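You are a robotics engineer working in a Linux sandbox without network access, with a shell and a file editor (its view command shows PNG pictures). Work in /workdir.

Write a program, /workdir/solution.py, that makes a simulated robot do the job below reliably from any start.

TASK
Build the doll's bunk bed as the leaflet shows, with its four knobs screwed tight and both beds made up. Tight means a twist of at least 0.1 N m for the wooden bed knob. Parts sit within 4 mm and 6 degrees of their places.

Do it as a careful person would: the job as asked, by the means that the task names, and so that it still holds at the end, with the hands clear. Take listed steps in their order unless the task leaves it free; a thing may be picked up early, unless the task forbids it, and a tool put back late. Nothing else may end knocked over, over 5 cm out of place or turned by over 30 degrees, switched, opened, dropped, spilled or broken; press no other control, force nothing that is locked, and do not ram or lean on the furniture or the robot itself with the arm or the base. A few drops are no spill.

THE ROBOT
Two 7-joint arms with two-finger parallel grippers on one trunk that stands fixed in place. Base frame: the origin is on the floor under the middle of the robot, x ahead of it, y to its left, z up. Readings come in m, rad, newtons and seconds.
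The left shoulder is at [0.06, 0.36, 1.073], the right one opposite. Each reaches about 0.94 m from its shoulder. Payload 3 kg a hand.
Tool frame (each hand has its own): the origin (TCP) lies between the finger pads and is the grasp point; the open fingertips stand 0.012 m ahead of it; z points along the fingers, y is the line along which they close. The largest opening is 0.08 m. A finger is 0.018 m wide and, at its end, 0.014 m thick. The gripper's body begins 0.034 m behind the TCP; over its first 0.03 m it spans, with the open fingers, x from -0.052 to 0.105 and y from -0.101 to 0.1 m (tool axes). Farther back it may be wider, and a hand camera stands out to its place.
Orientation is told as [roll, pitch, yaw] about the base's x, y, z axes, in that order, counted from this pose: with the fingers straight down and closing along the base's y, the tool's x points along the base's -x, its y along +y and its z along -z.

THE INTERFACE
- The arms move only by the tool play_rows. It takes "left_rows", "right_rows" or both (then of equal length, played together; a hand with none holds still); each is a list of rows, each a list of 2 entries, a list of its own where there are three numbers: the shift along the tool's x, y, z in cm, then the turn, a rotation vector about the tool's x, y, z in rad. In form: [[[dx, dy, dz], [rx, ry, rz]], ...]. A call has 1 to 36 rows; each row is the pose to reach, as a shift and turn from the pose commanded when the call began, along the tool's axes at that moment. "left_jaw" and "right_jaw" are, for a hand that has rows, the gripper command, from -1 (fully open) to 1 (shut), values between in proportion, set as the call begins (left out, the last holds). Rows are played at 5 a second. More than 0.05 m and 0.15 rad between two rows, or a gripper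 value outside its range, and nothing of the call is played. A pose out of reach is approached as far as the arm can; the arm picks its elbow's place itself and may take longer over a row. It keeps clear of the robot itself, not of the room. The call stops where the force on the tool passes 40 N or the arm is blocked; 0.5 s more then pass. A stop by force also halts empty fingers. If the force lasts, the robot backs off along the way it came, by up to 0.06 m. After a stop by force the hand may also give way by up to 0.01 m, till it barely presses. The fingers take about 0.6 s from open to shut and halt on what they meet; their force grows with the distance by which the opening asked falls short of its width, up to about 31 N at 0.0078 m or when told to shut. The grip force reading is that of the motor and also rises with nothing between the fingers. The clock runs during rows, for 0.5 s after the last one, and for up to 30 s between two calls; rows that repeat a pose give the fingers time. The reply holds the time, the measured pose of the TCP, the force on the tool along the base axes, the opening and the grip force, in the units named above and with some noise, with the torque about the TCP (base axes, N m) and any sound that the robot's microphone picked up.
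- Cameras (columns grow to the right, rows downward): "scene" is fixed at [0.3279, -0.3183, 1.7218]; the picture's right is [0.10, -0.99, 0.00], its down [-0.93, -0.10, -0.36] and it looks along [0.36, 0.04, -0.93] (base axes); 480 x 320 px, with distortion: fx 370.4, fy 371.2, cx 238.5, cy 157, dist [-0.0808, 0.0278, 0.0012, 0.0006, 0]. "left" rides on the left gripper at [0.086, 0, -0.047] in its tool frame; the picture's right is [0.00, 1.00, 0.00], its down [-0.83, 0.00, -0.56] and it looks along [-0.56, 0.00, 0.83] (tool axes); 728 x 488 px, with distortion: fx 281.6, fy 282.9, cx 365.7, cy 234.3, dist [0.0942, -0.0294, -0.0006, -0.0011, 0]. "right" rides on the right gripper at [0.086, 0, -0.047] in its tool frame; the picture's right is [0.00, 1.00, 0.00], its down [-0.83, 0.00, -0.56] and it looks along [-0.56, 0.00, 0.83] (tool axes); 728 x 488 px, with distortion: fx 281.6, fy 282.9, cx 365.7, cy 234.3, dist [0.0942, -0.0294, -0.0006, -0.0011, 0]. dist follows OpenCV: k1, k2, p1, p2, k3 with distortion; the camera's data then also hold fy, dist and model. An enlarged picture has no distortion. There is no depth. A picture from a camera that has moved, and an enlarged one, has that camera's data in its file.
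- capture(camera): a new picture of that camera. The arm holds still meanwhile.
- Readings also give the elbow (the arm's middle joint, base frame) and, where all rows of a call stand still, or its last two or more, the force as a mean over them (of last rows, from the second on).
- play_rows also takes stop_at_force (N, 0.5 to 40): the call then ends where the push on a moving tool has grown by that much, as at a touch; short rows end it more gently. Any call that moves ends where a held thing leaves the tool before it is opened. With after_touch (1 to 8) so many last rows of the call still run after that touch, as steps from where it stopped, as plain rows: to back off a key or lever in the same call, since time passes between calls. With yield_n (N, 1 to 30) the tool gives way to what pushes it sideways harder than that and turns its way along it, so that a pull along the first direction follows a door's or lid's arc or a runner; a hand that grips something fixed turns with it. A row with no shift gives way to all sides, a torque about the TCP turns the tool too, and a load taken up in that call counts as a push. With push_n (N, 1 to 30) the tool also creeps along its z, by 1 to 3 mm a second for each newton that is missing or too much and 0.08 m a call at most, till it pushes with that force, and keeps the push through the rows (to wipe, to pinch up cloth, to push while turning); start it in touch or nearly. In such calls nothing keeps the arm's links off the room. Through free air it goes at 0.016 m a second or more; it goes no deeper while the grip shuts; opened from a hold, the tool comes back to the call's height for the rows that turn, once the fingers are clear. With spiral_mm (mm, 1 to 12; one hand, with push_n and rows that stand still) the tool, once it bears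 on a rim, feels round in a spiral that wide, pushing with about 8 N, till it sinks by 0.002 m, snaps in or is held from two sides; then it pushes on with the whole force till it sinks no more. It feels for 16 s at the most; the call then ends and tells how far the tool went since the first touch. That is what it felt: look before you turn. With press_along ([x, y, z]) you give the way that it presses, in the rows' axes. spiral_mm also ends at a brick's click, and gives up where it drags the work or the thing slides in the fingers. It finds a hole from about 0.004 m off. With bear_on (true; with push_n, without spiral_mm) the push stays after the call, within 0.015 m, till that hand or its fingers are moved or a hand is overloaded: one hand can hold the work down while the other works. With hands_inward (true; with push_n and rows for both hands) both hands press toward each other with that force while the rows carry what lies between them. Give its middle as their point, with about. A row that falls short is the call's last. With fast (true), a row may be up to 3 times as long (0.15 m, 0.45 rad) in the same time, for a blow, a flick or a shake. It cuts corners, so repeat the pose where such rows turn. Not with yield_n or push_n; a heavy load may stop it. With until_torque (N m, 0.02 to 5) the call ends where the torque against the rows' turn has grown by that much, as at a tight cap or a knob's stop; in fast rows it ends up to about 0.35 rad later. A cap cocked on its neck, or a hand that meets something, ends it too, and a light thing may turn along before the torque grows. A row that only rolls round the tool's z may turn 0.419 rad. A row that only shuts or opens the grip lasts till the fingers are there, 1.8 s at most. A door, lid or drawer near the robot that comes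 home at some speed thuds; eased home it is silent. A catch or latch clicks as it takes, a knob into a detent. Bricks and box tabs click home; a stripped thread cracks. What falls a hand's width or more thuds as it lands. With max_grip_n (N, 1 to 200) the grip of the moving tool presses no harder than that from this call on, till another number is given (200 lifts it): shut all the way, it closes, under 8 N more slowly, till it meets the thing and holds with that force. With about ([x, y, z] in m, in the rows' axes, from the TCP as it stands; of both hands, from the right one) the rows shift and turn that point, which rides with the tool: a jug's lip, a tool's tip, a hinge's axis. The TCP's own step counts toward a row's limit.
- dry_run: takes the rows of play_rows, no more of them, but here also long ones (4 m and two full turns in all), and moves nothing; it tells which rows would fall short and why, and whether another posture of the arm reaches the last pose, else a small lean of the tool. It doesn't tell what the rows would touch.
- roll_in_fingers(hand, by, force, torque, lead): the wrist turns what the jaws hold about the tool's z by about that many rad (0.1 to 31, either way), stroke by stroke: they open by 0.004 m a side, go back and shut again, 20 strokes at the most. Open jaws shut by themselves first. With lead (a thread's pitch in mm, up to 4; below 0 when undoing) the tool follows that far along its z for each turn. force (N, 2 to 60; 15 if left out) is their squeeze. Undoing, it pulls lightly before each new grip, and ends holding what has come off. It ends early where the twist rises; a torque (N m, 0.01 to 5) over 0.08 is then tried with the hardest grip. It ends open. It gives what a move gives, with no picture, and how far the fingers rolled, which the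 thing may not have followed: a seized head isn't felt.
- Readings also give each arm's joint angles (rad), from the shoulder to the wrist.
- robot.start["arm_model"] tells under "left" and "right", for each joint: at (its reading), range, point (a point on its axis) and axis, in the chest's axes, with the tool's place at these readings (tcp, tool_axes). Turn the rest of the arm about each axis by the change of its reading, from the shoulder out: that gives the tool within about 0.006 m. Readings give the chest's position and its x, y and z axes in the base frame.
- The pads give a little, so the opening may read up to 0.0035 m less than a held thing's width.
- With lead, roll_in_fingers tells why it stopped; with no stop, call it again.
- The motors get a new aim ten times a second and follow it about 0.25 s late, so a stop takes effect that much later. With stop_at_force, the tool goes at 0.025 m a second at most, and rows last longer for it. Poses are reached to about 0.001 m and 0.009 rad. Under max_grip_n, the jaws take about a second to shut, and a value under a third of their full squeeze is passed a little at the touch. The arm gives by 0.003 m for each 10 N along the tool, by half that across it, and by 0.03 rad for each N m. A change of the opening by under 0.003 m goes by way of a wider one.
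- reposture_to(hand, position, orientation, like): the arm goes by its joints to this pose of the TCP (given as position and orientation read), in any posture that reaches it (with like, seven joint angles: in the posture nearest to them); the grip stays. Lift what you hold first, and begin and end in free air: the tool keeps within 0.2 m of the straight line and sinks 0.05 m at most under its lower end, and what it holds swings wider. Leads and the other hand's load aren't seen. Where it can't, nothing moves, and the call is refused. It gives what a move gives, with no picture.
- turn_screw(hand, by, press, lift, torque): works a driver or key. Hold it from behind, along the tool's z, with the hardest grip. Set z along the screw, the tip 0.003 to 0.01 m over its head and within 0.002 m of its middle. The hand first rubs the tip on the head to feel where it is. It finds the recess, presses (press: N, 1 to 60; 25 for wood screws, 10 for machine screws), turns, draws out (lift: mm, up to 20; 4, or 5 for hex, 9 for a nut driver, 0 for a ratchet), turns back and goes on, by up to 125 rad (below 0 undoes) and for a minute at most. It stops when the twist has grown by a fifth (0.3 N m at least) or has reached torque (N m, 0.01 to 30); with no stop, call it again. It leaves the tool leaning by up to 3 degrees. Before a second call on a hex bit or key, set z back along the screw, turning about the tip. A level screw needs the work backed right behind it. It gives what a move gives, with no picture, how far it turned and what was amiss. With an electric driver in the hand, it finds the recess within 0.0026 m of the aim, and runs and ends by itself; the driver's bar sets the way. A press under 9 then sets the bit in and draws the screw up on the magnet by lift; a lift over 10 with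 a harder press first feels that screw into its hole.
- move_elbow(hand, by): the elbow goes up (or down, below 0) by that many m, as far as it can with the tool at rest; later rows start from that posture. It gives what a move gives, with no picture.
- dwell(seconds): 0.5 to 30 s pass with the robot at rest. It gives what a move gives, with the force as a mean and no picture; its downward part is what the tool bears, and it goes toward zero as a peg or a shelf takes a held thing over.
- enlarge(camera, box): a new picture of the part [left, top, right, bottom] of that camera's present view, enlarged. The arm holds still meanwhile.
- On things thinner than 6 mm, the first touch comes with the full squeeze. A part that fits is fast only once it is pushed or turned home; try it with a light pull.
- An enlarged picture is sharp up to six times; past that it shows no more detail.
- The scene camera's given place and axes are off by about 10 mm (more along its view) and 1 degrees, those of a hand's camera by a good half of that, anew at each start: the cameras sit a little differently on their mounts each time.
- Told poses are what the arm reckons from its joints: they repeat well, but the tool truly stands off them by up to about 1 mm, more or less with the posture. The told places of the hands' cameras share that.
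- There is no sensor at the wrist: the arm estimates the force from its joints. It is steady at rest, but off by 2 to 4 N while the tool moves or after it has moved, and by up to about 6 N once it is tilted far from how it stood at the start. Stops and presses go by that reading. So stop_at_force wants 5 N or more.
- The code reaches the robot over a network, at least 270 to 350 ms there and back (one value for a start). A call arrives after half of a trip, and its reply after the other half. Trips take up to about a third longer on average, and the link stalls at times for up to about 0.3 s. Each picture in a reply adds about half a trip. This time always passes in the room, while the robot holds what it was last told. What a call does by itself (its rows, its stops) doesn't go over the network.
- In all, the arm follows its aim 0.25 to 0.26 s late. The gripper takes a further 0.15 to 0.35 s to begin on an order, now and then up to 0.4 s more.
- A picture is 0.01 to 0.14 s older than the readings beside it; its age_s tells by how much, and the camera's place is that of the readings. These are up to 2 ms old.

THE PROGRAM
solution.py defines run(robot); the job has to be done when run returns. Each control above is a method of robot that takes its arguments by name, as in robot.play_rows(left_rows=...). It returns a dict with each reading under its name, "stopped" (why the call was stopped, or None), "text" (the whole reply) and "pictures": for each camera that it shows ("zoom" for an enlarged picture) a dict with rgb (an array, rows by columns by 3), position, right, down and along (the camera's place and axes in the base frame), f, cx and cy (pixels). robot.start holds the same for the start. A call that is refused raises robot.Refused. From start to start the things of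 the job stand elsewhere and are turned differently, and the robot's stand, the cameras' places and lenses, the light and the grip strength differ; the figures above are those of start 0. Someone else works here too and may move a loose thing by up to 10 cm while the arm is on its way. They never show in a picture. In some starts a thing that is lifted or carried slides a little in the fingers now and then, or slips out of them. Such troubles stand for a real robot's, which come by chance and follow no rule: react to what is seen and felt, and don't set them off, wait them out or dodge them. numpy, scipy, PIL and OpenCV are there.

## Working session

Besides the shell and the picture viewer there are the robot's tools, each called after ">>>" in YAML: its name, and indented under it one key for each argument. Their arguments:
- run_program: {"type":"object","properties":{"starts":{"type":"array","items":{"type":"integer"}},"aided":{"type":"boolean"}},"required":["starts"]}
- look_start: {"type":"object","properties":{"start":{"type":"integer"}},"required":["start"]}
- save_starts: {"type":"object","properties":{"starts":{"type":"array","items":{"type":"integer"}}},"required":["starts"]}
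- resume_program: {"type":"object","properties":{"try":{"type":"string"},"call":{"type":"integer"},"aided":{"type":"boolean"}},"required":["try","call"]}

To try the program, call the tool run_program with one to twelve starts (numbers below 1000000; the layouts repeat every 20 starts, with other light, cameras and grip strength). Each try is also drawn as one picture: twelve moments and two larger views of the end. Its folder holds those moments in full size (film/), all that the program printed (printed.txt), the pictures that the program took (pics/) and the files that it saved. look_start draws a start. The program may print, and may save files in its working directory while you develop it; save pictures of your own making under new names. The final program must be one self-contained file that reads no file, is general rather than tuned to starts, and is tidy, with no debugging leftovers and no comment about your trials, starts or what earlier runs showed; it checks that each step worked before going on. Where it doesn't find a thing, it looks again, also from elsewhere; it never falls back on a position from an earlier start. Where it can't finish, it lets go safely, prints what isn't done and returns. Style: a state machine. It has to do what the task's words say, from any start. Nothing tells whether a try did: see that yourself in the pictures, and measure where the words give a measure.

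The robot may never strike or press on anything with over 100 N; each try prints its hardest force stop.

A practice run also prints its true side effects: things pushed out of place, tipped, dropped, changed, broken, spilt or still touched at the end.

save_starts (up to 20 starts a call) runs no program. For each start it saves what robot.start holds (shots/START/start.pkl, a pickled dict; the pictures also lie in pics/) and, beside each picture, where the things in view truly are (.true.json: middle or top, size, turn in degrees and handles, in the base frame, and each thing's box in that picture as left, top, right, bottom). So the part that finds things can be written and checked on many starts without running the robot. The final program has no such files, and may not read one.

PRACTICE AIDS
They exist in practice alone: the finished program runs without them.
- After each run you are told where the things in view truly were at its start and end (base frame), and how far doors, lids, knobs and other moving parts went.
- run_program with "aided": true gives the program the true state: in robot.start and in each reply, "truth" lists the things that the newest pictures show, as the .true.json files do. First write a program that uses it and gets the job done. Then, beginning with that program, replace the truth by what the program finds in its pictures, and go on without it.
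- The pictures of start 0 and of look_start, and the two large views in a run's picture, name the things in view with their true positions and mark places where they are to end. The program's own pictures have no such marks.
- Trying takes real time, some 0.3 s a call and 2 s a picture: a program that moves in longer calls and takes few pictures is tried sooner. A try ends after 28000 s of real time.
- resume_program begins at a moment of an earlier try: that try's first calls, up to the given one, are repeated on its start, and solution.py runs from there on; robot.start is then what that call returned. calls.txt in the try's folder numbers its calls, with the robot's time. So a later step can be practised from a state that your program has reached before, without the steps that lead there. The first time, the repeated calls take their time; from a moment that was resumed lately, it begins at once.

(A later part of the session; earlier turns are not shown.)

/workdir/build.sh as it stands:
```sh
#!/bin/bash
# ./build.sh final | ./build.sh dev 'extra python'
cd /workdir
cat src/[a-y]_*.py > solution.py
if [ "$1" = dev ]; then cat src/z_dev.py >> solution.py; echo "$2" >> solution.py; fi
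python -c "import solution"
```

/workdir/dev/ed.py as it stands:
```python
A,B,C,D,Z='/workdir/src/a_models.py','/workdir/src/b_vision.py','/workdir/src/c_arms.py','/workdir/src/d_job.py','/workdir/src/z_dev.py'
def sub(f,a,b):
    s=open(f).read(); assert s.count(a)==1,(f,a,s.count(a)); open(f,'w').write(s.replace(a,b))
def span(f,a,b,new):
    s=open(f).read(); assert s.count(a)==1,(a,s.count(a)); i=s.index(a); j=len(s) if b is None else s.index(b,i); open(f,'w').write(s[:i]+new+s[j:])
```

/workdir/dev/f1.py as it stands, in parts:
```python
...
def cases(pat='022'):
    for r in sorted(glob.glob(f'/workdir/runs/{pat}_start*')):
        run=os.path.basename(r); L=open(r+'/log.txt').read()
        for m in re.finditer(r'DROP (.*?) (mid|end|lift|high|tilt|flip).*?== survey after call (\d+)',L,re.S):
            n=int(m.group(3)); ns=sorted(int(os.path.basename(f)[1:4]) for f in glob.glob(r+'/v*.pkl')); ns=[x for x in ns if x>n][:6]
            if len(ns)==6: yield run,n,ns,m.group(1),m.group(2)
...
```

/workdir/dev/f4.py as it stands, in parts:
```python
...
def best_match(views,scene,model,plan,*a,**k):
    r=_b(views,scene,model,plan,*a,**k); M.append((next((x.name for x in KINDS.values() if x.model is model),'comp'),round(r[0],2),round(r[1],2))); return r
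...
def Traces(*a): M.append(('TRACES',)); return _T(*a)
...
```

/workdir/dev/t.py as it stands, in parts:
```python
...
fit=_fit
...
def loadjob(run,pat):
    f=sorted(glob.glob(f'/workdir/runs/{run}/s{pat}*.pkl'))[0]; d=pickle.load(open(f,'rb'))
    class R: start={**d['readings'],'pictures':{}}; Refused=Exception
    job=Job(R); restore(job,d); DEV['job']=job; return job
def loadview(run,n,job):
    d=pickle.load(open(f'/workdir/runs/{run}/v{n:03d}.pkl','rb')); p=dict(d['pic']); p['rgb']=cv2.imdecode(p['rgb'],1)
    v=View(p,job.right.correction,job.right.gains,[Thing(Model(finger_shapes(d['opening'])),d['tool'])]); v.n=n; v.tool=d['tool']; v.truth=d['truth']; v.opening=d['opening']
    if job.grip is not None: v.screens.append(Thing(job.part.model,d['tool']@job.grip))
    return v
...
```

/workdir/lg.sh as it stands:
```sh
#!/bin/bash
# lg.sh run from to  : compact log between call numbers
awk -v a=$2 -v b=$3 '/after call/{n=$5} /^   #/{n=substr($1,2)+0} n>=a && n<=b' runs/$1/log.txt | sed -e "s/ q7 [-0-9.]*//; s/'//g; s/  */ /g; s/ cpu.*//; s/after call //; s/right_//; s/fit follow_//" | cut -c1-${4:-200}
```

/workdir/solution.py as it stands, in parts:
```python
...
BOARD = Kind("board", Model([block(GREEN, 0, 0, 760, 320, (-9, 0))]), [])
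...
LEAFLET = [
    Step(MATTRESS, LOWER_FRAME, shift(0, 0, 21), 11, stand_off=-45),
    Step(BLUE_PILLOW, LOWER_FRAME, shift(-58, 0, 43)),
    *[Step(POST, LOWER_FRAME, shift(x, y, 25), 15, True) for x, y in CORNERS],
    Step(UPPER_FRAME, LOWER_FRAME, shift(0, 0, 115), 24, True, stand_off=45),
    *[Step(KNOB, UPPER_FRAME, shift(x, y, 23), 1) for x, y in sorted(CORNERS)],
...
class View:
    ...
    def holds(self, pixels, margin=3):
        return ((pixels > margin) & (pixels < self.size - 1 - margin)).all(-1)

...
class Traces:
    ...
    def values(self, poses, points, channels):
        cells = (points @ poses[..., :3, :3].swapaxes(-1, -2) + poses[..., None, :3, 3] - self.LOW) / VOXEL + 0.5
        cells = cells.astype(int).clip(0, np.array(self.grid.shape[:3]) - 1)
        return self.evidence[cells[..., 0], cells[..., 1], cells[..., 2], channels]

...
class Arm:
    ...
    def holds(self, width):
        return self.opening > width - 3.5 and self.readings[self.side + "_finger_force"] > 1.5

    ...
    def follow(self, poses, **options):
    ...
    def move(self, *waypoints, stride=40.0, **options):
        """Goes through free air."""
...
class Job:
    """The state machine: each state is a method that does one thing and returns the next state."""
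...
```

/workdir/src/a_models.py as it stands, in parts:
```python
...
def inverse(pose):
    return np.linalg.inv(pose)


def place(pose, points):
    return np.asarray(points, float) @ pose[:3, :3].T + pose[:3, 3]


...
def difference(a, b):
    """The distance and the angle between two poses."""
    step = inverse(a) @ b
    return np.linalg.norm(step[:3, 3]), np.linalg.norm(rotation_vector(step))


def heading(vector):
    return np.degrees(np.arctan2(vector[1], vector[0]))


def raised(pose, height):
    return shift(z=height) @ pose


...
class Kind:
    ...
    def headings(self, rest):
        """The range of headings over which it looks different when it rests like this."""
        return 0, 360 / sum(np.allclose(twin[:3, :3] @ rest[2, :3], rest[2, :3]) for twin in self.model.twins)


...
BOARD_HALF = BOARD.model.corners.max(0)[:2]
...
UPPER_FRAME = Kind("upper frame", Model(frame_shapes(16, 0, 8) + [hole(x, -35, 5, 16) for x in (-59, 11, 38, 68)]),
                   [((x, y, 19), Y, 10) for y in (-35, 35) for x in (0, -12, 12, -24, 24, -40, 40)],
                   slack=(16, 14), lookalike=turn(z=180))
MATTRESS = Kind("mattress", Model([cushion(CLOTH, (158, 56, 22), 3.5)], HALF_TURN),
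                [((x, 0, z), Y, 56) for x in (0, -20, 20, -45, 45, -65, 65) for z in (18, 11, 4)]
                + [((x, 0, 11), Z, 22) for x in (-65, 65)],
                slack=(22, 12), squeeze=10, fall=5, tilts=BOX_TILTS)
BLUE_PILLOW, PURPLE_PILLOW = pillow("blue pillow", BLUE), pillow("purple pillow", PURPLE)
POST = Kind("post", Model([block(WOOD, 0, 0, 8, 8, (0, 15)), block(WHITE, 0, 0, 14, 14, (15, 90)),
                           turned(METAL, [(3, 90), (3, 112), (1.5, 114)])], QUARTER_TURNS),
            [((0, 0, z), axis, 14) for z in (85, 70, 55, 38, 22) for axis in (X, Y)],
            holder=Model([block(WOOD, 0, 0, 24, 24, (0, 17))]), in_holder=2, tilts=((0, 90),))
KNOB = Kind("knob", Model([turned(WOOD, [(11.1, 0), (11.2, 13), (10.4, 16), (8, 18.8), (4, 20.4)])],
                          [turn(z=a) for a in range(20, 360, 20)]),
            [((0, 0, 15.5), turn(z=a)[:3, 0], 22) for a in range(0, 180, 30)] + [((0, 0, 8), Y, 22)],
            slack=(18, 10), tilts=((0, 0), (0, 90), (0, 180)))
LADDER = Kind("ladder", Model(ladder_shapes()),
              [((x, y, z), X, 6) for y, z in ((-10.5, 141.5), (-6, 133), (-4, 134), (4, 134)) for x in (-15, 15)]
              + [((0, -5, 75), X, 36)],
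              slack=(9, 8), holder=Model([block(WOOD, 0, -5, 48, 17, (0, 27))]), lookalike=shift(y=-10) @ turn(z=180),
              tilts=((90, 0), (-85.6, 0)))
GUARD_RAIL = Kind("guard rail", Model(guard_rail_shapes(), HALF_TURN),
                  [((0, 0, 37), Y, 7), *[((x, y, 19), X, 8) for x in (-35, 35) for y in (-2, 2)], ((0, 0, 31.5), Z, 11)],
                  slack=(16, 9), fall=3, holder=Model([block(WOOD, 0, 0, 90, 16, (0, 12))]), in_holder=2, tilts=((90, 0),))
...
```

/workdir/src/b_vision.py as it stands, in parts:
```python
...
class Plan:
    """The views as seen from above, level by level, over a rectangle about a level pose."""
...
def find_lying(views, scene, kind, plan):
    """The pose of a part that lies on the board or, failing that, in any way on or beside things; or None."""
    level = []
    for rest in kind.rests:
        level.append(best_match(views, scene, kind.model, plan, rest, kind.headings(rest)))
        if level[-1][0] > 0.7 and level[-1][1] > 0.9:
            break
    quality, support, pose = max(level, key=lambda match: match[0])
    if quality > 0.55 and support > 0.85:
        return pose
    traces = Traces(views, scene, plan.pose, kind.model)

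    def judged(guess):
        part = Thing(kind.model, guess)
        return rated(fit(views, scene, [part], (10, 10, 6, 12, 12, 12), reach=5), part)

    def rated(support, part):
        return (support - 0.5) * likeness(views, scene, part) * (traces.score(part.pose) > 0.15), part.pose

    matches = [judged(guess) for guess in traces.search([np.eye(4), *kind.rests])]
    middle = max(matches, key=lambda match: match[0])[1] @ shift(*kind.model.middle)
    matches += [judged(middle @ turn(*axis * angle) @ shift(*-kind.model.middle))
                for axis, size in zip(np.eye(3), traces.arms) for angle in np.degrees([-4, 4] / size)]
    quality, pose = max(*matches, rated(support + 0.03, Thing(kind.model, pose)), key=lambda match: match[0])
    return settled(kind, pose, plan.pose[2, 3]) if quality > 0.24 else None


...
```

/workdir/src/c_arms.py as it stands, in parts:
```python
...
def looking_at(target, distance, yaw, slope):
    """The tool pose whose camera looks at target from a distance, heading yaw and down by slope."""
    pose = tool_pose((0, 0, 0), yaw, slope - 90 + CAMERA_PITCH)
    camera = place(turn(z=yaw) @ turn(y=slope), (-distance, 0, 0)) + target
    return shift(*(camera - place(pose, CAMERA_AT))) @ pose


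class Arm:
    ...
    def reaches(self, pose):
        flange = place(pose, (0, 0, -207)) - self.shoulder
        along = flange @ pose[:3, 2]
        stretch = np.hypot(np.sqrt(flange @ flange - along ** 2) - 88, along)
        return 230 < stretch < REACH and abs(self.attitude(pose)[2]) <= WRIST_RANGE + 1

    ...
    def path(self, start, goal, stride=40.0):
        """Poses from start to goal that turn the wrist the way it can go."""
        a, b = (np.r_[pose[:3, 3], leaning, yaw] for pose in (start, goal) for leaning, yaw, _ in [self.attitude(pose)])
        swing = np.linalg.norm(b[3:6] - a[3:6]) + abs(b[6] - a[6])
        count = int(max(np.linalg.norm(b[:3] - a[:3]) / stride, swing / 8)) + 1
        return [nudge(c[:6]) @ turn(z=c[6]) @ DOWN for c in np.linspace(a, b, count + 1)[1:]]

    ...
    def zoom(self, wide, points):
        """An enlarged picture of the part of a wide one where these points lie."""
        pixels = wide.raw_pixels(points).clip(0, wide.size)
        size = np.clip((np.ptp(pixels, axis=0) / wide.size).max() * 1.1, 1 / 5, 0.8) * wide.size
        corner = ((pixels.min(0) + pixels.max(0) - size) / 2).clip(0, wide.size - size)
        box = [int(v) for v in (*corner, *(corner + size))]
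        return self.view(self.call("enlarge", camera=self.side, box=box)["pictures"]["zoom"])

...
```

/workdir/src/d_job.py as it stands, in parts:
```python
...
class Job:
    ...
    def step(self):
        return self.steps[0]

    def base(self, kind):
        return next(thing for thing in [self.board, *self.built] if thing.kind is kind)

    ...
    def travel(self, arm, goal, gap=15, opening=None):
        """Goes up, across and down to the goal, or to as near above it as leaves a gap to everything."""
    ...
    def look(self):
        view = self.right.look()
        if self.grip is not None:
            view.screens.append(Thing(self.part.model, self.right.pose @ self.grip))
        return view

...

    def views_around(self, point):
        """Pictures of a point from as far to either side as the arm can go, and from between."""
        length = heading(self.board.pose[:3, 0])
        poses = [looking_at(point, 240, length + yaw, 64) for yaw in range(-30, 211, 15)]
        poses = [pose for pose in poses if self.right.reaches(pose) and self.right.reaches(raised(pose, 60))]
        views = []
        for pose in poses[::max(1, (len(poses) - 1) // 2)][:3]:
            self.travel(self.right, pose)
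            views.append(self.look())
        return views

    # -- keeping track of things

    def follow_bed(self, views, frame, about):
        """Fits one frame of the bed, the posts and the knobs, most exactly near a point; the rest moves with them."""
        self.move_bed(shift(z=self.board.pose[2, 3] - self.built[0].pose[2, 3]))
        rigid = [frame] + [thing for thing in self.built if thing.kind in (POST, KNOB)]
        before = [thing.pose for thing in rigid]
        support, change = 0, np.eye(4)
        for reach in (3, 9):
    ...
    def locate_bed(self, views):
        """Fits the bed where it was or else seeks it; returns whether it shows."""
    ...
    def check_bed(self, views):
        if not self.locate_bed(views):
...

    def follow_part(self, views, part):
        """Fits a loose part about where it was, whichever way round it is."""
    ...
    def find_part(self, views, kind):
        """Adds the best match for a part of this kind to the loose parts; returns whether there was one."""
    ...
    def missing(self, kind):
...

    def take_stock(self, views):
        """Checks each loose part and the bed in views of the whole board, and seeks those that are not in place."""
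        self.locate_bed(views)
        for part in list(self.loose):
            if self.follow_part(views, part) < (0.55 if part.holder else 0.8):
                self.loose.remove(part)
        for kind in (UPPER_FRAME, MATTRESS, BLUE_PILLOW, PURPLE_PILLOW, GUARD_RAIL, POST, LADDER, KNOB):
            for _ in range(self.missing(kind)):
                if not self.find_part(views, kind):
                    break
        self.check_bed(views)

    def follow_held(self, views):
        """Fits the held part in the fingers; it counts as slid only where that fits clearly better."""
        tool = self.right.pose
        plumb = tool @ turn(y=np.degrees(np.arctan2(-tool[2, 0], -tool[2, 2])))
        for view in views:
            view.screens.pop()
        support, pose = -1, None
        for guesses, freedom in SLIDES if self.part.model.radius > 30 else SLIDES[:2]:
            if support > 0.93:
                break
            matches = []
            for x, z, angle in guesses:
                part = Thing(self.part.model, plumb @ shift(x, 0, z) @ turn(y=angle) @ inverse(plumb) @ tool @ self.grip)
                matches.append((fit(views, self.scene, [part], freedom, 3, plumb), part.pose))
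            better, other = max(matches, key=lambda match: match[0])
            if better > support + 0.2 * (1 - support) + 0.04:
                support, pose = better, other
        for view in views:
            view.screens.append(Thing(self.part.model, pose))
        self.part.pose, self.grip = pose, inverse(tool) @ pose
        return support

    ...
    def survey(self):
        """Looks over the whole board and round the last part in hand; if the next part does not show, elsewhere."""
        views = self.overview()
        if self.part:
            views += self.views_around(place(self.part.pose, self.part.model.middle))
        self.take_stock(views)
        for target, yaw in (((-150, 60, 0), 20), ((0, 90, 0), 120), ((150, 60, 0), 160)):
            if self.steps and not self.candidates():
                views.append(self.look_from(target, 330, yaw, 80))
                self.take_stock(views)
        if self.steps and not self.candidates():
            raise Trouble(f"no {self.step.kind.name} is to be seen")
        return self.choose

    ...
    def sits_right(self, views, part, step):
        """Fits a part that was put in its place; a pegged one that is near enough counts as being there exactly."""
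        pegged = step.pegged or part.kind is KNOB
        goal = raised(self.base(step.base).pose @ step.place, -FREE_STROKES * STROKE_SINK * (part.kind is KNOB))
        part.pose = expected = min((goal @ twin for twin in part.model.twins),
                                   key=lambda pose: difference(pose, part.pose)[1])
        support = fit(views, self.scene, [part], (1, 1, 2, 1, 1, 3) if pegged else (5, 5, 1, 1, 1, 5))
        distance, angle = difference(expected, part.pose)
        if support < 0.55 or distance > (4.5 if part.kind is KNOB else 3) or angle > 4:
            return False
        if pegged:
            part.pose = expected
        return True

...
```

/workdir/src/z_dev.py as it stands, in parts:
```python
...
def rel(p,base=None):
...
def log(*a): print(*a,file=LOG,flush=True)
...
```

```bash
cd /workdir && cat > /tmp/e.py <<'EOF'
exec(open('/workdir/dev/ed.py').read())
span(B,'    level = []\n    for rest in kind.rests:','    traces = Traces(','''    level = []
    for rest in kind.rests:
        quality, support, pose = best_match(views, scene, kind.model, plan, rest, kind.headings(rest))
        level.append((quality + 0.1 * (rest[2, 2] > 0.99), support, pose))
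        if quality > 0.7 and support > 0.9:
            break
    quality, support, pose = max(level, key=lambda match: match[0])
    if quality > 0.55 and support > 0.85:
        return pose
''')
span(D,'    def views_around(','    # -- keeping track','''    def views_around(self, part, enlarged=False):
        """Pictures of a part's place from as far to either side as the arm can go, and from between."""
        arm, length = self.right, heading(self.board.pose[:3, 0])
        poses = [looking_at(place(part.pose, part.model.middle), 240, length + yaw, 64) for yaw in range(-30, 211, 15)]
        poses = [pose for pose in poses if arm.reaches(pose) and arm.reaches(raised(pose, 60))]
        views = []
        for pose in poses[::max(1, (len(poses) - 1) // 2)][:3]:
            self.travel(arm, pose)
            views.append(arm.zoom(self.look(), part.corners) if enlarged else self.look())
        return views

''')
sub(D,'views += self.views_around(place(self.part.pose, self.part.model.middle))','views += self.views_around(self.part)')
span(D,'    def take_stock(','    def follow_held','''    def take_stock(self, views):
        """Checks each loose part and the bed in views of the whole board, and seeks those that are not in place."""
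        self.locate_bed(views)
        for part in list(self.loose):
            if self.follow_part(views, part) < (0.55 if part.holder else 0.8):
                self.loose.remove(part)
        known = list(self.loose)
        for kind in (UPPER_FRAME, MATTRESS, BLUE_PILLOW, PURPLE_PILLOW, GUARD_RAIL, POST, LADDER, KNOB):
            for _ in range(self.missing(kind)):
                if not self.find_part(views, kind):
                    break
        self.check_bed(views)
        for knob in [part for part in self.loose if part.kind is KNOB and part not in known]:
            if self.part or knob.pose[2, 2] < 0.99:
                self.look_closely(knob)

    def look_closely(self, knob):
        """Finds a knob anew in enlarged pictures, as only they show which way up it lies."""
        views = self.views_around(knob, enlarged=True)
        self.loose.remove(knob)
        if views:
            self.find_part(views, KNOB)

''')
EOF
python /tmp/e.py && ./build.sh final && sed -i 's/^M=\[\]/M=[]; Job.look_closely=lambda s,k: M.append(("CLOSE",))/' dev/f4.py && (python dev/f4.py 020 > /tmp/o1 2>&1 &  python dev/f4.py 019 022_start1 > /tmp/o2 2>&1; wait); cat /tmp/o1 /tmp/o2 | sed 's/|.*\(TRA\|CLO\).*/\1/; s/|.*//'
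```

```text
020_start40 12 15 maxerr 0.8 post 
020_start41 12 15 maxerr 0.2 post 
020_start42 13 15 maxerr 0.1 guard rail 
020_start43 12 15 maxerr 0.2 post 
020_start44 13 15 maxerr 0.1 post 
020_start45 13 15 maxerr 0.2 guard rail 
020_start46 12 15 maxerr 0.2 post 
020_start47 12 15 maxerr 202.3 upper frame 
020_start48 13 15 maxerr 0.2 guard rail 
020_start49 20 15 maxerr 202.3 upper frame TRA
020_start50 11 15 maxerr 0.2 guard rail 
020_start51 16 15 maxerr 4.5 purple pillow TRA
019_start26 13 15 maxerr 0.4 post 
019_start27 12 15 maxerr 202.4 upper frame 
019_start28 14 15 maxerr 0.2 post 
019_start29 12 15 maxerr 0.2 guard rail 
019_start30 13 15 maxerr 0.2 post 
019_start31 13 15 maxerr 0.1 post 
019_start32 11 15 maxerr 1.0 post 
019_start33 16 15 maxerr 0.1 upper frame 
019_start34 13 15 maxerr 0.1 post 
019_start35 14 15 maxerr 0.1 guard rail 
019_start38 13 15 maxerr 0.1 post 
019_start39 11 15 maxerr 0.3 post 
022_start10 11 15 maxerr 0.1 ladder 
022_start11 11 15 maxerr 0.0 ladder 
022_start12 12 15 maxerr 0.1 ladder 
022_start13 11 15 maxerr 0.1 ladder 
022_start14 12 15 maxerr 0.0 ladder 
022_start15 12 15 maxerr 0.0 ladder 
022_start18 11 15 maxerr 0.1 ladder 
022_start19 11 15 maxerr 0.0 ladder 
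```

```bash
cd /workdir && cat dev/p1.py | head -40; cat dev/mock.py | head -60; ./lg.sh 022_start18 200 210 220
```

```text
exec(open('/workdir/dev/p2.py').read())
job=fresh(0)
while job.steps:
    t=time.time(); plan(job)
    print(job.step.kind.name,*desc(job,job.part.pose@job.move.hold),'->',*desc(job,job.goal@job.move.twin@job.move.hold),job.move.opening,round(time.time()-t,1))
    job.part.pose=job.goal@job.move.twin
    if job.step.base is not BOARD: job.loose.remove(job.part); job.built.append(job.part)
    job.steps.pop(0)
job=loadjob('020_start41','147'); print(go(job), desc(job,job.part.pose),job.move.point,job.move.opening)
exec(open('/workdir/dev/t.py').read())
class Mock:
    class Refused(Exception): pass
    def __init__(s,job): s.job=job; s.r=job.right.readings; s.n=0; s.width=21.3
    def setpose(s,side,p):
        s.r[side+'_position']=list(p[:3,3]/1000); s.r[side+'_orientation']=list(Rotation.from_matrix((p@inverse(DOWN))[:3,:3]).as_euler('xyz'))
    def play_rows(s,**k):
        side='left' if 'left_rows' in k else 'right'; arm=getattr(s.job,side); rows=k[side+'_rows']; assert 1<=len(rows)<=36,len(rows)
        prev=np.eye(4)
        for i,(d,r) in enumerate(rows):
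            p=shift(*(10*np.array(d)))@turn(*np.degrees(r)); st=inverse(prev)@p; rv=np.radians(rotation_vector(st)); dist=np.linalg.norm(st[:3,3])
            lim=0.419 if np.linalg.norm(rv[:2])<1e-3 and dist<0.2 else 0.15
            if dist>50 or np.linalg.norm(rv)>lim: print('   !!! ROW',i,dist,rv)
            prev=p
        stopped=None; end=arm.pose@prev
        if k.get('stop_at_force')==6.0: stopped='force'; end=raised(end,6)
        s.setpose(side,end)
        if side+'_jaw' in k:
            w=(1-k[side+'_jaw'])*40; s.r[side+'_gripper_width']=(s.width if w==0 and len(rows)<2 else w)/1000; s.r[side+'_finger_force']=20. if w==0 else 0
        return {**s.r,'stopped':stopped,'text':''}
    def roll_in_fingers(s,**k): return {**s.r,'stopped':'the twist rose to the torque','text':''}
if __name__=='__main__':
    job=loadjob('019_start26','222_tighten'); m=Mock(job); job.left.robot=job.right.robot=m
    job.look=lambda:None; job.follow_bed=lambda *a:1
    print(job.tighten_knobs()); LOG.close(); print(''.join(l[:120]+'\n' for l in open('/tmp/log.txt').read().split('\n')[:42]))
 #200 t=482.9 r 3 {} [ 44.8 29.4 191. ] wr -101 w 55.5 g 10.0 F [-2.9, 0.1, -0.4] Tz 0.12 
 #201 t=485.6 r 8 {stop_at_force: 8.0} [ 45. 28.7 161.3] wr -101 w 55.5 g 10.4 F [-3.9, -0.4, 0.6] Tz 0.08 
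== seat 201 step mattress/8
 #202 t=487.4 r 5 {stop_at_force: 6} [ 43.7 29.3 150.7] wr -101 w 55.7 g 10.1 F [-2.6, -0.9, 4.7] Tz 0.19 
== release 202 step mattress/8
 #203 t=489.4 r 1 {jaw: -0.7} [ 43.4 29.3 150.9] wr -101 w 67.7 g 0.0 F [-2.6, -0.7, 1.0] Tz 0.03 
 #204 t=491.3 r 5 {} [ 43.8 29.2 176.8] wr -101 w 67.7 g 0.1 F [-1.4, -0.4, 0.9] Tz 0.01 
== check 204 step mattress/8
 bed upper frame v[205] sup 0.94 [ 1. 27.8 113.9 0. 0. -0.1] moved [ 0.9 -1.2 0. 0. 0. -0.3]
 fit sits_right mattress v[205] sup 0.92 [ -2.1 28.9 122.9 -0.2 2.6 -0.6] moved [-3.1 1.1 4. -0.2 2.6 -0.5]
 #206 t=495.2 r 11 {} [-56.2 -30.9 279.5] wr -62 w 67.7 g 0.1 F [-0.9, 1.4, -0.6] Tz -0.05 
 #209 t=499.9 r 13 {} [ 53.3 -34.6 279.2] wr 33 w 67.7 g 0.0 F [-1.6, 0.5, -0.2] Tz -0.04 
 bed lower frame v[208, 211] sup 0.97 [ 0.2 30.2 -0.7 0. 0. -0.2] moved [-0.8 2.4 0.5 0. 0. -0.1]
 fit sits_right mattress v[208, 211] sup 0.78 [ 1.2 30.6 119.9 0. -0.2 -0.5] moved [ 1. 0.4 0.6 0. -0.2 -0.3]
```

```bash
cd /workdir && cat > dev/f5.py <<'EOF'
exec(open('/workdir/dev/f1.py').read().split("if __name__")[0])
for run,n,ns,name,mode in cases():
    if f'{run[9:]}:{n}' not in '6:183 9:129 8:43 10:96 11:96 15:143 19:95 19:166 13:125 14:87 18:102 6:44 12:212 13:89'.split(): continue
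    job=loadjob(run,f'{n:03d}_survey'); V=[loadview(run,k,job) for k in ns]; kind=job.part.kind
    plan=Plan(V,job.board.pose,BOARD_HALF,job.standing)
    print(run,n,name,[tuple(np.round(_bm(V,job.scene,kind.model,plan,r,kind.headings(r))[:2],2)) for r in kind.rests])
EOF
python dev/f5.py | sed 's/np.float64//g' &
cat > dev/f6.py <<'EOF'
exec(open('/workdir/dev/t.py').read())
import re
def trial(job,V,part,step):
    out=[]
    goal=job.base(step.base).pose@step.place
    exp=min((goal@t for t in part.model.twins),key=lambda p:difference(p,part.pose)[1])
    for fr,re_ in (((5,5,1,1,1,5),3),((5,5,3,3,3,5),3),((5,5,3,3,3,5),6)):
        part.pose=exp; s=fit(V,job.scene,[part],fr,re_); out.append('%.2f d%.1f a%.1f z%.1f'%(s,*difference(exp,part.pose),part.pose[2,3]-exp[2,3]))
    return ' | '.join(out)
job=loadjob('022_start18','204_check'); V=[loadview('022_start18',k,job) for k in (208,211)]; job.check_bed(V); print(trial(job,V,job.part,job.step))
T=V[1].truth; T=T['things'] if isinstance(T,dict) else T; print([(place(inverse(BP),1000*np.array(x['centre'])),x['tilt']) for x in T if 'mattress' in x['name']])
for r in sorted(glob.glob('/workdir/runs/020_start4[0-7]')):
    run=os.path.basename(r)
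    for f in sorted(glob.glob(r+'/s*_check.pkl')):
        n=int(os.path.basename(f)[1:4]); job=loadjob(run,f'{n:03d}_check')
        if job.step.pegged or job.part.kind is KNOB: continue
        V=[loadview(run,n+1,job)]; job.follow_bed(V,job.base(job.step.base),job.part.pose[:3,3]); print(run,n,job.part.kind.name[:6],trial(job,V,job.part,job.step))
EOF
python dev/f6.py; wait
```

```text
0.80 d1.7 a0.2 z0.3 | 0.79 d1.7 a0.5 z1.7 | 0.87 d7.4 a3.4 z6.1
[(array([ -1.77,  28.64, 136.  ]), 4), (array([ 225.21, -110.66,   11.  ]), 0)]
020_start40 31 mattre 0.98 d0.7 a0.6 z0.6 | 0.98 d0.8 a0.7 z0.6 | 0.98 d0.8 a0.7 z0.6
020_start40 53 blue p 0.90 d0.4 a0.2 z-0.3 | 0.91 d0.8 a0.4 z-0.7 | 0.92 d0.8 a0.4 z-0.7
020_start40 417 mattre 0.98 d1.3 a0.6 z0.7 | 0.98 d1.3 a0.6 z0.7 | 0.98 d1.3 a0.6 z0.7
020_start40 432 purple 0.97 d0.8 a0.8 z-0.4 | 0.96 d1.2 a1.1 z-0.8 | 0.96 d1.2 a1.2 z-0.8
020_start41 41 mattre 0.99 d1.3 a0.1 z0.8 | 0.99 d1.3 a0.3 z0.8 | 0.99 d1.3 a0.3 z0.8
020_start41 53 blue p 0.74 d0.7 a0.1 z-0.1 | 0.77 d0.9 a0.2 z-0.6 | 0.77 d0.9 a0.2 z-0.7
020_start42 31 mattre 0.99 d1.2 a0.4 z0.6 | 0.99 d1.2 a0.4 z0.6 | 0.99 d1.2 a0.4 z0.6
020_start42 43 blue p 0.92 d0.8 a0.4 z-0.0 | 0.92 d0.8 a0.5 z-0.1 | 0.92 d0.8 a0.5 z-0.1
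020_start42 438 mattre 0.97 d1.3 a0.4 z0.9 | 0.97 d1.3 a0.4 z0.9 | 0.97 d1.3 a0.4 z0.9
020_start42 453 purple 0.97 d0.4 a0.2 z-0.3 | 0.97 d0.6 a0.7 z-0.6 | 0.97 d0.6 a0.7 z-0.6
020_start43 31 mattre 0.99 d0.9 a0.7 z0.7 | 0.99 d0.9 a0.8 z0.7 | 0.99 d0.9 a0.8 z0.7
020_start43 43 blue p 0.89 d0.6 a0.1 z0.1 | 0.88 d0.6 a0.3 z0.2 | 0.89 d0.6 a0.4 z0.2
020_start43 388 mattre 0.99 d0.9 a0.6 z0.5 | 0.99 d0.9 a0.6 z0.5 | 0.99 d0.9 a0.6 z0.5
020_start43 417 purple 0.96 d0.7 a0.6 z-0.3 | 0.95 d0.9 a0.7 z-0.6 | 0.95 d0.9 a0.7 z-0.6
020_start44 31 mattre 0.99 d0.9 a0.6 z0.8 | 0.99 d1.0 a0.6 z0.8 | 0.99 d1.0 a0.6 z0.8
020_start44 43 blue p 0.83 d2.0 a1.0 z0.0 | 0.83 d2.1 a0.9 z0.0 | 0.86 d1.9 a1.0 z-0.3
020_start44 409 mattre 0.98 d1.1 a0.3 z1.0 | 0.98 d1.2 a0.4 z1.0 | 0.98 d1.2 a0.4 z1.0
020_start44 424 purple 0.96 d0.6 a0.7 z-0.5 | 0.96 d0.8 a0.9 z-0.7 | 0.96 d0.8 a0.9 z-0.7
020_start45 31 mattre 0.99 d1.4 a0.5 z0.6 | 0.98 d1.4 a0.5 z0.6 | 0.98 d1.4 a0.5 z0.6
020_start45 43 blue p 0.86 d0.5 a0.2 z-0.0 | 0.85 d0.4 a0.2 z-0.1 | 0.86 d0.4 a0.2 z-0.1
020_start45 388 mattre 0.98 d1.9 a0.3 z1.8 | 0.99 d2.0 a0.4 z1.9 | 0.98 d1.3 a0.4 z0.9
020_start45 403 purple 0.94 d0.8 a0.1 z-0.3 | 0.92 d0.8 a0.5 z-0.5 | 0.92 d0.8 a0.5 z-0.5
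020_start46 31 mattre 0.98 d2.1 a0.4 z1.9 | 0.98 d2.2 a0.4 z2.0 | 0.99 d1.6 a0.3 z0.9
020_start46 43 blue p 0.80 d1.1 a0.5 z0.0 | 0.83 d1.2 a0.5 z0.1 | 0.84 d1.1 a0.3 z0.3
020_start46 396 mattre 0.97 d2.0 a0.5 z1.7 | 0.98 d2.1 a0.5 z1.8 | 0.98 d1.6 a0.3 z0.8
020_start46 411 purple 0.97 d0.4 a0.3 z-0.3 | 0.96 d0.6 a0.7 z-0.5 | 0.96 d0.6 a0.7 z-0.5
020_start47 31 mattre 0.99 d0.8 a0.6 z0.7 | 0.99 d0.8 a0.7 z0.8 | 0.99 d0.8 a0.7 z0.8
020_start47 43 blue p 0.76 d1.3 a0.8 z-0.1 | 0.79 d1.2 a0.8 z-0.3 | 0.78 d1.2 a0.8 z-0.3
020_start47 379 mattre 0.99 d1.1 a0.3 z1.0 | 0.99 d1.1 a0.3 z1.0 | 0.99 d1.1 a0.3 z1.0
020_start47 394 purple 0.97 d0.7 a0.7 z-0.3 | 0.96 d0.8 a1.1 z-0.5 | 0.96 d0.8 a1.1 z-0.5
022_start10 96 upper frame [((0.08), (0.2))]
022_start11 96 upper frame [((0.08), (0.18))]
022_start12 212 knob [((0.62), (0.71)), ((0.66), (0.73)), ((0.79), (0.88))]
022_start13 89 mattress [((0.26), (0.54)), ((0.28), (0.57)), ((0.38), (0.63))]
022_start13 125 ladder [((0.23), (0.35)), ((0.28), (0.41))]
022_start14 87 ladder [((0.25), (0.39)), ((0.28), (0.43))]
022_start15 143 guard rail [((0.34), (0.85))]
022_start18 102 guard rail [((0.65), (0.79))]
022_start19 95 guard rail [((0.18), (0.33))]
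022_start19 166 purple pillow [((0.24), (0.78)), ((0.25), (0.81)), ((0.24), (0.76))]
022_start6 44 mattress [((0.17), (0.29)), ((0.16), (0.3)), ((0.35), (0.64))]
022_start6 183 post [((0.26), (0.54))]
022_start8 43 mattress [((0.29), (0.69)), ((0.32), (0.62)), ((0.32), (0.56))]
022_start9 129 post [((0.31), (0.55))]
```

```bash
cd /workdir && cat > /tmp/e.py <<'EOF'
exec(open('/workdir/dev/ed.py').read())
sub(B,'''        level.append((quality + 0.1 * (rest[2, 2] > 0.99), support, pose))
''','''        bonus = 0.05 if rest[2, 2] > 0.99 else 0        # in doubt, it stands the right way up
        level.append((quality + 2 * bonus, support + bonus, pose))
''')
sub(D,'''        support = fit(views, self.scene, [part], (1, 1, 2, 1, 1, 3) if pegged else (5, 5, 1, 1, 1, 5))
''','''        freedom, reach = ((1, 1, 2, 1, 1, 3), 3) if pegged else ((5, 5, 3, 3, 3, 5), 6)
        support = fit(views, self.scene, [part], freedom, reach)
''')
EOF
python /tmp/e.py && ./build.sh final && (python dev/p1.py | tail -20 & python dev/mock.py | head -30; wait); python dev/f4.py 020_start51 020_start49
```

```text
<bound method Job.choose of <__main__.Job object at 0x7f378a2581a0>>
   #223 t=547.4 r 20 {} [117.59  40.82 185.6 ] wr 10 q7 1.548 w 32.1 g 0.1 F [0.2, 1.2, -0.3] Tz -0.03   
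   #224 t=547.4 r 12 {} [130.36  27.64 183.75] wr 90 q7 1.548 w 32.1 g 0.1 F [0.2, 1.2, -0.3] Tz -0.03   
   #225 t=547.4 l 19 {'left_jaw': 1.0} [-80.8   41.39 177.34] wr 38 q7 -0.054 w 0.0 g 20.0 F [0.2, 0.5, 1.9] Tz -0.02   
   #226 t=547.4 l 11 {'stop_at_force': 6} [-80.8   41.39 142.75] wr 38 q7 -0.054 w 0.0 g 20.0 F [0.2, 0.5, 1.9] Tz -0.02
   #227 t=547.4 l 6 {'push_n': 10, 'bear_on': True} [-80.8   41.39 142.75] wr 38 q7 -0.054 w 0.0 g 20.0 F [0.2, 0.5, 1.9
   #228 t=547.4 r 10 {'right_jaw': 0.05} [ 86.97  -7.62 174.98] wr 150 q7 1.548 w 38.0 g 0 F [0.2, 1.2, -0.3] Tz -0.03  
   #229 t=547.4 r 1 {} [ 86.97  -7.62 170.98] wr 150 q7 1.548 w 38.0 g 0 F [0.2, 1.2, -0.3] Tz -0.03   
   #230 t=547.4 r 6 {'stop_at_force': 8.0} [ 86.97  -7.62 147.25] wr 150 q7 1.548 w 38.0 g 0 F [0.2, 1.2, -0.3] Tz -0.03
   #231 t=547.4 r 5 {'right_jaw': 0.2} [ 86.97  -7.62 149.25] wr 150 q7 1.548 w 32.0 g 0 F [0.2, 1.2, -0.3] Tz -0.03   
   #232 t=547.4 r 1 {} [ 86.97  -7.62 147.25] wr 150 q7 1.548 w 32.0 g 0 F [0.2, 1.2, -0.3] Tz -0.03   
   #233 t=547.4 r 1 {'max_grip_n': 8, 'right_jaw': 1.0} [ 86.97  -7.62 147.25] wr 150 q7 1.548 w 21.3 g 20.0 F [0.2, 1.2
   #234 t=547.4 r 13 {} [ 86.97  -7.62 146.42] wr -150 q7 1.548 w 21.3 g 20.0 F [0.2, 1.2, -0.3] Tz -0.03   
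   #235 t=547.4 r 17 {'right_jaw': 0.2} [ 86.97  -7.62 148.42] wr 150 q7 1.548 w 32.0 g 0 F [0.2, 1.2, -0.3] Tz -0.03   
   #236 t=547.4 r 1 {} [ 86.97  -7.62 147.25] wr 150 q7 1.548 w 32.0 g 0 F [0.2, 1.2, -0.3] Tz -0.03   
   #237 t=547.4 r 1 {'max_grip_n': 8, 'right_jaw': 1.0} [ 86.97  -7.62 147.25] wr 150 q7 1.548 w 21.3 g 20.0 F [0.2, 1.2
   #238 t=547.4 r 13 {} [ 86.97  -7.62 146.42] wr -150 q7 1.548 w 21.3 g 20.0 F [0.2, 1.2, -0.3] Tz -0.03   
   #239 t=547.4 r 17 {'right_jaw': 0.2} [ 86.97  -7.62 148.42] wr 150 q7 1.548 w 32.0 g 0 F [0.2, 1.2, -0.3] Tz -0.03   
   #240 t=547.4 r 1 {} [ 86.97  -7.62 147.25] wr 150 q7 1.548 w 32.0 g 0 F [0.2, 1.2, -0.3] Tz -0.03   
   #241 t=547.4 r 1 {'max_grip_n': 8, 'right_jaw': 1.0} [ 86.97  -7.62 147.25] wr 150 q7 1.548 w 21.3 g 20.0 F [0.2, 1.2
   #242 t=547.4 r 13 {} [ 86.97  -7.62 146.42] wr -150 q7 1.548 w 21.3 g 20.0 F [0.2, 1.2, -0.3] Tz -0.03   
   #243 t=547.4 r 17 {'right_jaw': 0.2} [ 86.97  -7.62 148.42] wr 150 q7 1.548 w 32.0 g 0 F [0.2, 1.2, -0.3] Tz -0.03   
   #244 t=547.4 r 1 {} [ 86.97  -7.62 147.25] wr 150 q7 1.548 w 32.0 g 0 F [0.2, 1.2, -0.3] Tz -0.03   
   #245 t=547.4 r 1 {'max_grip_n': 8, 'right_jaw': 1.0} [ 86.97  -7.62 147.25] wr 150 q7 1.548 w 21.3 g 20.0 F [0.2, 1.2
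   #246 t=547.4 r 13 {} [ 86.97  -7.62 146.42] wr -150 q7 1.548 w 21.3 g 20.0 F [0.2, 1.2, -0.3] Tz -0.03   
   #247 t=547.4 r 12 {'right_jaw': 0.2} [ 86.97  -7.62 148.42] wr 30 q7 1.548 w 32.0 g 0 F [0.2, 1.2, -0.3] Tz -0.03   
   #248 t=547.4 r 1 {} [ 86.97  -7.62 147.25] wr 30 q7 1.548 w 32.0 g 0 F [0.2, 1.2, -0.3] Tz -0.03   
   #249 t=547.4 r 1 {'max_grip_n': 28, 'right_jaw': 1.0} [ 86.97  -7.62 147.25] wr 30 q7 1.548 w 21.3 g 20.0 F [0.2, 1.2
   #250 t=547.4 r 11 {} [ 86.97  -7.62 147.25] wr 110 q7 1.548 w 21.3 g 20.0 F [0.2, 1.2, -0.3] Tz -0.03   
   #251 t=547.4 r 3 {} [ 86.97  -7.62 147.25] wr 104 q7 1.548 w 21.3 g 20.0 F [0.2, 1.2, -0.3] Tz -0.03   
mattress [225.  -15.   19.5] yaw 180 lean 0 wr 93 -> [ 0.  30.  40.5] yaw 180 lean 0 wr 75 78 0.5
blue pillow [352.  -15.   16.1] yaw 180 lean 24 wr 98 -> [-58.   30.   59.1] yaw 180 lean 24 wr 71 64 0.2
post [-160.  115.   87.] yaw 90 lean 0 wr -31 -> [ 89.  68. 110.] yaw 90 lean 0 wr -10 34 0.2
post [-220.  115.   87.] yaw 90 lean 0 wr -36 -> [-89.  68. 110.] yaw 90 lean 0 wr -23 34 0.2
post [-280.  115.   87.] yaw 90 lean 0 wr -42 -> [ 89.  -8. 110.] yaw 90 lean 0 wr -6 34 0.2
post [-340.  115.   87.] yaw 90 lean 0 wr -47 -> [-89.  -8. 110.] yaw 90 lean 0 wr -21 34 0.2
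upper frame [236.  60.  19.] yaw 180 lean 6 wr 89 -> [-24.  -5. 134.] yaw 180 lean 6 wr 75 26 0.4
knob [-160.    45.    20.5] yaw 30 lean 12 wr -89 -> [219.   45.   20.5] yaw 50 lean 12 wr -41 40 4.0
knob [219.   45.   15.5] yaw 140 lean 0 wr 49 -> [-89.   -8.  153.5] yaw 260 lean 0 wr 149 40 0.1
knob [-220.    45.    15.5] yaw 180 lean 0 wr 55 -> [-89.   68.  153.5] yaw 260 lean 0 wr 147 40 0.1
knob [-280.    45.    15.5] yaw 180 lean 0 wr 49 -> [ 89.   -8.  153.5] yaw 240 lean 0 wr 144 40 0.1
knob [-340.    45.    15.5] yaw 270 lean 0 wr 133 -> [ 89.   68.  153.5] yaw 250 lean 0 wr 150 40 0.1
mattress [ 225.  -110.    19.6] yaw 180 lean 0 wr 98 -> [ -0.   30.  139.6] yaw 180 lean 0 wr 75 78 0.3
purple pillow [ 352. -110.   15.] yaw 90 lean 0 wr 14 -> [-58.  30. 157.] yaw 90 lean 0 wr -19 48 0.1
ladder [-325.   -95.5  141.5] yaw 90 lean 0 wr -46 -> [ 38.  -20.5 141.5] yaw 90 lean 0 wr -9 15 0.2
guard rail [-175.  -80.   39.] yaw 180 lean 0 wr 63 -> [-24.  -5. 158.] yaw 180 lean 0 wr 75 23 0.1
12>12 (1s) (array([  1.3,  29.4, 114.8]), 'yaw', 180, 'lean', 0, 'wr', 75) [-12. -35.  19.] 16
020_start51 12 15 maxerr 0.2 post | upp:.64/.9 mat:.77/.99 pat:260 pat:0 mat:.75/.99 pat:210 pat:0 blu:.72/.86 blu:.51/.68 blu:.23/.36 pur:.69/.84 pur:.43/.6 pur:.24/.35 com:.69/.91 com:.64/.9 com:.64/.91 com:.64/.91 com:.64/.9 com:.61/.93 kno:.87/.92 kno:.84/.92 kno:.8/.9 kno:.79/.9 kno:.81/.88 kno:.79/.89
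020_start49 12 15 maxerr 202.3 upper frame | upp:.6/.86 mat:.8/.99 pat:237 pat:0 mat:.71/.95 pat:182 pat:0 blu:.75/.89 blu:.53/.69 blu:.27/.41 pur:.68/.85 pur:.44/.6 pur:.21/.35 com:.71/.95 com:.63/.9 com:.63/.9 com:.63/.91 com:.58/.84 com:.56/.9 kno:.82/.9 kno:.84/.91 kno:.8/.88 kno:.79/.89 kno:.75/.89 kno:.8/.92 kno:.79/.9 kno:.78/.86 kno:.71/.81
```

```bash
cd /workdir && cat dev/p2.py | head -40; grep -h "follow_part knob v\[[0-9]*\] " runs/020_start4[0-2]/log.txt runs/022_start1[0-2]/log.txt | cut -c1-110; grep -n "== " runs/022_start12/log.txt | sed -n 30,70p
```

```text
exec(open('/workdir/dev/t.py').read())
class R: start=ST0
def T(k,u,v,z=0): return Thing(k.model,BP@shift(u,v,z),k)
def fresh(n):
    job=Job(R); job.board=Thing(BOARD.model,BP,BOARD)
    job.built=[T(LOWER_FRAME,0,30)]
    job.loose=[T(UPPER_FRAME,260,95),T(MATTRESS,225,-15),T(MATTRESS,225,-110),T(BLUE_PILLOW,352,-15),T(PURPLE_PILLOW,352,-110),T(GUARD_RAIL,-175,-80,2),T(LADDER,-310,-85)]+[T(POST,u,115,2) for u in(-160,-220,-280,-340)]+[T(KNOB,u,45) for u in(-160,-220,-280,-340)]
    for t in job.loose:
        if t.kind.holder: t.holder=Thing(t.kind.holder,raised(t.pose,-t.kind.in_holder)); job.holders.append(t.holder)
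    for _ in range(n):
        p=next(t for t in job.loose if t.kind is job.step.kind); p.pose=job.goal; job.loose.remove(p); job.built.append(p); job.steps.pop(0)
    return job
def desc(job,p):
    l,y,w=job.right.attitude(p); return rel(p)[:3].round(1),'yaw',round(y+45),'lean',round(lean(p)),'wr',round(w)
def plan(job):
    s=job.choose()
    if s==job.clear_way: s=s()
def settle(job):
    p=job.goal@job.move.twin
    if job.step.base is BOARD:
        k=job.part.kind; c=place(p,k.model.middle)
        for rest in k.rests:
            for tw in k.model.twins:
                up=(rest@tw)[2,:3]
                if 0.85<up@p[2,:3]<0.999:
                    ax=np.cross(p[:3,:3]@up,Z); q=turn(*(unit(ax)*np.degrees(np.arcsin(np.linalg.norm(ax)))))@shift(*-p[:3,3])@p
                    if k is not KNOB or abs(up[1])<0.01: return shift(*c[:2],729)@k.model.resting(q)
    return p
def go(job):
    out=[]; t=time.time()
    for _ in range(4):
        try: plan(job)
        except Trouble as e: out.append('FAIL'); break
        out.append('%s%d>%d'%(('a' if job.part.kind is job.steps[1].kind else job.part.kind.name) if job.step.base is BOARD else '',lean(job.part.pose@job.move.hold@job.move.skew),lean(job.goal@job.move.twin@job.move.hold)))
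        job.part.pose=settle(job)
        if job.step.base is not BOARD: break
    return ' '.join(out)+' (%.0fs)'%(time.time()-t)
def trial(n,pose):
    job=fresh(n); k=job.step.kind
    p=next(t for t in job.loose if t.kind is k); job.loose=[t for t in job.loose if t.kind is not k]+[p]; p.pose=pose; p.holder=None
      fit follow_part knob v[133] sup 0.93 [-220.4   44.8   -1.5    0.     0.     0.5] moved [1.8 0.1 0.  0.  
      fit follow_part knob v[155] sup 0.95 [-280.3   44.8   -1.5    0.     0.     0.3] moved [1.4 0.3 0.  0.  
      fit follow_part knob v[169] sup 0.95 [-279.8   44.5   -1.5    0.     0.     0.5] moved [1.1 0.  0.  0.  
      fit follow_part knob v[191] sup 0.95 [-340.5   44.7   -1.5    0.     0.    -0.2] moved [1.3 0.1 0.  0.  
      fit follow_part knob v[212] sup 0.95 [-160.9   45.2   -1.5    0.     0.    14.1] moved [0.6 0.8 0.  0.  
      fit follow_part knob v[226] sup 0.95 [214.5  44.6  -1.5   0.    0.  119.9] moved [ 0.6 -0.   0.   0.   0
      fit follow_part knob v[136] sup 0.94 [-219.3   46.1   -0.9    0.     0.    13. ] moved [ 1.2 -0.   0.   
      fit follow_part knob v[158] sup 0.94 [-279.    45.9   -0.9    0.     0.     0.4] moved [0.8 0.2 0.  0.  
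      fit follow_part knob v[180] sup 0.95 [-338.9   45.9   -0.9    0.     0.    -0.9] moved [ 1.2 -0.1  0.   
      fit follow_part knob v[215] sup 0.95 [216.8 -36.4  -0.9   0.    0.   13.9] moved [ 0.6 -0.6  0.   0.   0
      fit follow_part knob v[236] sup 0.96 [-159.7   45.1   -0.9    0.     0.    12.4] moved [-0.3 -0.3  0.   
      fit follow_part knob v[250] sup 0.95 [213.6  45.5  -0.9   0.    0.  119.9] moved [ 1.   0.4  0.   0.   0
      fit follow_part knob v[102] sup 0.96 [-159.3   46.2   -0.2    0.     0.    12.1] moved [ 0.5  0.5  0.   
      fit follow_part knob v[125] sup 0.94 [ -37.6 -110.9   -0.2    0.     0.    11.9] moved [ 0.4 -0.4  0.   
      fit follow_part knob v[147] sup 0.95 [-64.5 -54.7  -0.2   0.    0.   12.2] moved [0.2 0.1 0.  0.  0.  0.
      fit follow_part knob v[167] sup 0.95 [-63.5 -54.4  -0.2   0.    0.   11.3] moved [0.3 0.3 0.  0.  0.  0.
      fit follow_part knob v[191] sup 0.94 [ -37.5 -111.5   -0.2    0.     0.    12.9] moved [ 0.3 -0.1  0.   
      fit follow_part knob v[203] sup 0.94 [-219.    46.    -0.2    0.     0.    -0.5] moved [ 0.5 -0.6  0.   
135:== carry after call 60 step post/12 cpu 30
137:== align after call 61 step post/12 cpu 30
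141:== seat after call 62 step post/12 cpu 31
143:== release after call 63 step post/12 cpu 31
146:== check after call 65 step post/12 cpu 31
149:== choose after call 66 step upper frame/11 cpu 31
150:== approach after call 66 step upper frame/11 cpu 32
153:== grasp after call 68 step upper frame/11 cpu 33
158:== carry after call 72 step upper frame/11 cpu 33
164:== recover after call 75 step upper frame/11 cpu 33
167:== survey after call 77 step upper frame/11 cpu 33
184:== choose after call 83 step upper frame/11 cpu 40
185:== approach after call 83 step upper frame/11 cpu 40
189:== grasp after call 86 step upper frame/11 cpu 41
194:== carry after call 90 step upper frame/11 cpu 41
196:== align after call 91 step upper frame/11 cpu 41
202:== seat after call 94 step upper frame/11 cpu 45
204:== release after call 95 step upper frame/11 cpu 45
208:== check after call 98 step upper frame/11 cpu 45
211:== choose after call 99 step knob/10 cpu 45
212:== approach after call 99 step knob/11 cpu 50
216:== grasp after call 102 step knob/11 cpu 51
221:== carry after call 106 step knob/11 cpu 51
223:== align after call 107 step knob/11 cpu 51
226:== seat after call 108 step knob/11 cpu 51
228:== release after call 109 step knob/11 cpu 51
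231:== survey after call 111 step knob/11 cpu 51
250:== choose after call 123 step knob/11 cpu 55
251:== approach after call 123 step knob/10 cpu 56
254:== grasp after call 125 step knob/10 cpu 56
259:== carry after call 129 step knob/10 cpu 56
264:== recover after call 131 step knob/10 cpu 56
267:== survey after call 133 step knob/10 cpu 56
286:== choose after call 145 step knob/10 cpu 61
287:== approach after call 145 step knob/11 cpu 66
290:== grasp after call 147 step knob/11 cpu 66
295:== carry after call 151 step knob/11 cpu 66
297:== recover after call 151 step knob/11 cpu 66
300:== survey after call 153 step knob/11 cpu 67
319:== choose after call 165 step knob/11 cpu 72
320:== approach after call 165 step knob/11 cpu 78
```

```bash
cd /workdir && cat > dev/x3.py <<'EOF'
STOP=lambda job,name: job.right.readings["t"]>TLIM
MOST_TRIES=7
_init=Job.__init__
def init(self,robot):
    _init(self,robot); x=float(robot.start['pictures']['scene']['position'][0]) if robot.start['pictures'] else 0
    rng=DEV['rng']=np.random.default_rng(int(abs(x)*1e5)+SEED)
    pick=[int(rng.choice(g)) for g,p in GROUPS if rng.random()<p]
    DEV['drops']={id(LEAFLET[n]):rng.choice([0,rng.uniform(0,1)],p=[.3,.7]) for n in pick}; log('SCENARIO',pick,list(DEV['drops'].values()))
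Job.__init__=init
_carry=Job.carry
def carry(self):
    share=DEV['drops'].pop(id(self.step),None); arm=self.right; k=self.part.kind
    if share is not None and arm.holds(self.move.width):
        poses=[]; follow=arm.follow
        class Got(Exception): pass
        def grab(p,**o): poses.extend(p); raise Got
        arm.follow=grab
        try: _carry(self)
        except Got: pass
        del arm.follow
        i=min(int(share*len(poses)),len(poses)-1)
        if i: arm.follow(poses[:i])
        log('DROP',k.name,'mid',round(share,2),rel(arm.pose@self.grip))
        arm.follow(arm.path(arm.pose,poses[i])+poses[i+1:],opening=self.move.width+14)
    return _carry(self)
Job.carry=carry
_gu=Job.give_up
def give_up(self):
    if not self.steps or self.slack_knobs and self.step.kind is not KNOB: log('GIVEUP end'); return _gu(self)
    log('GIVEUP',self.step.kind.name)
    if self.grip is not None and self.right.holds(self.move.width): _gu(self)
    self.grip=None; self.steps=[s for s in self.steps if s.base is not BOARD]; s=self.steps.pop(0); self.tries=0
    if s.kind in(UPPER_FRAME,POST): return None
    if self.missing(s.kind)<0 and self.part in self.loose: self.loose.remove(self.part); self.holders.append(self.part)
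    return self.choose
Job.give_up=give_up
_sv=Job.survey
def survey(self):
    try: return _sv(self)
    except Trouble: self.tries+=2; raise
Job.survey=survey
_cw=Job.clear_way
def clear_way(self):
    try: return _cw(self)
    except Trouble: self.tries+=2; raise
Job.clear_way=clear_way
EOF
./build.sh dev "$(printf 'SEED=0; TLIM=1500; GROUPS=[([0,1,2,3,4,5,6],0.5),([7,8,9,10],0.8),([11,12,13,13,14,14],0.8)]\n'; cat dev/x3.py)" && cp -r src src_023 && tail -50 solution.py | head -8
```

```text
    try: job.run()
    except Exception: log(traceback.format_exc()); raise
    print('t',job.right.readings['t'],'calls',DEV['n'],'cpu',round(time.process_time()))
SEED=0; TLIM=1500; GROUPS=[([0,1,2,3,4,5,6],0.5),([7,8,9,10],0.8),([11,12,13,13,14,14],0.8)]
STOP=lambda job,name: job.right.readings["t"]>TLIM
MOST_TRIES=7
_init=Job.__init__
def init(self,robot):
```

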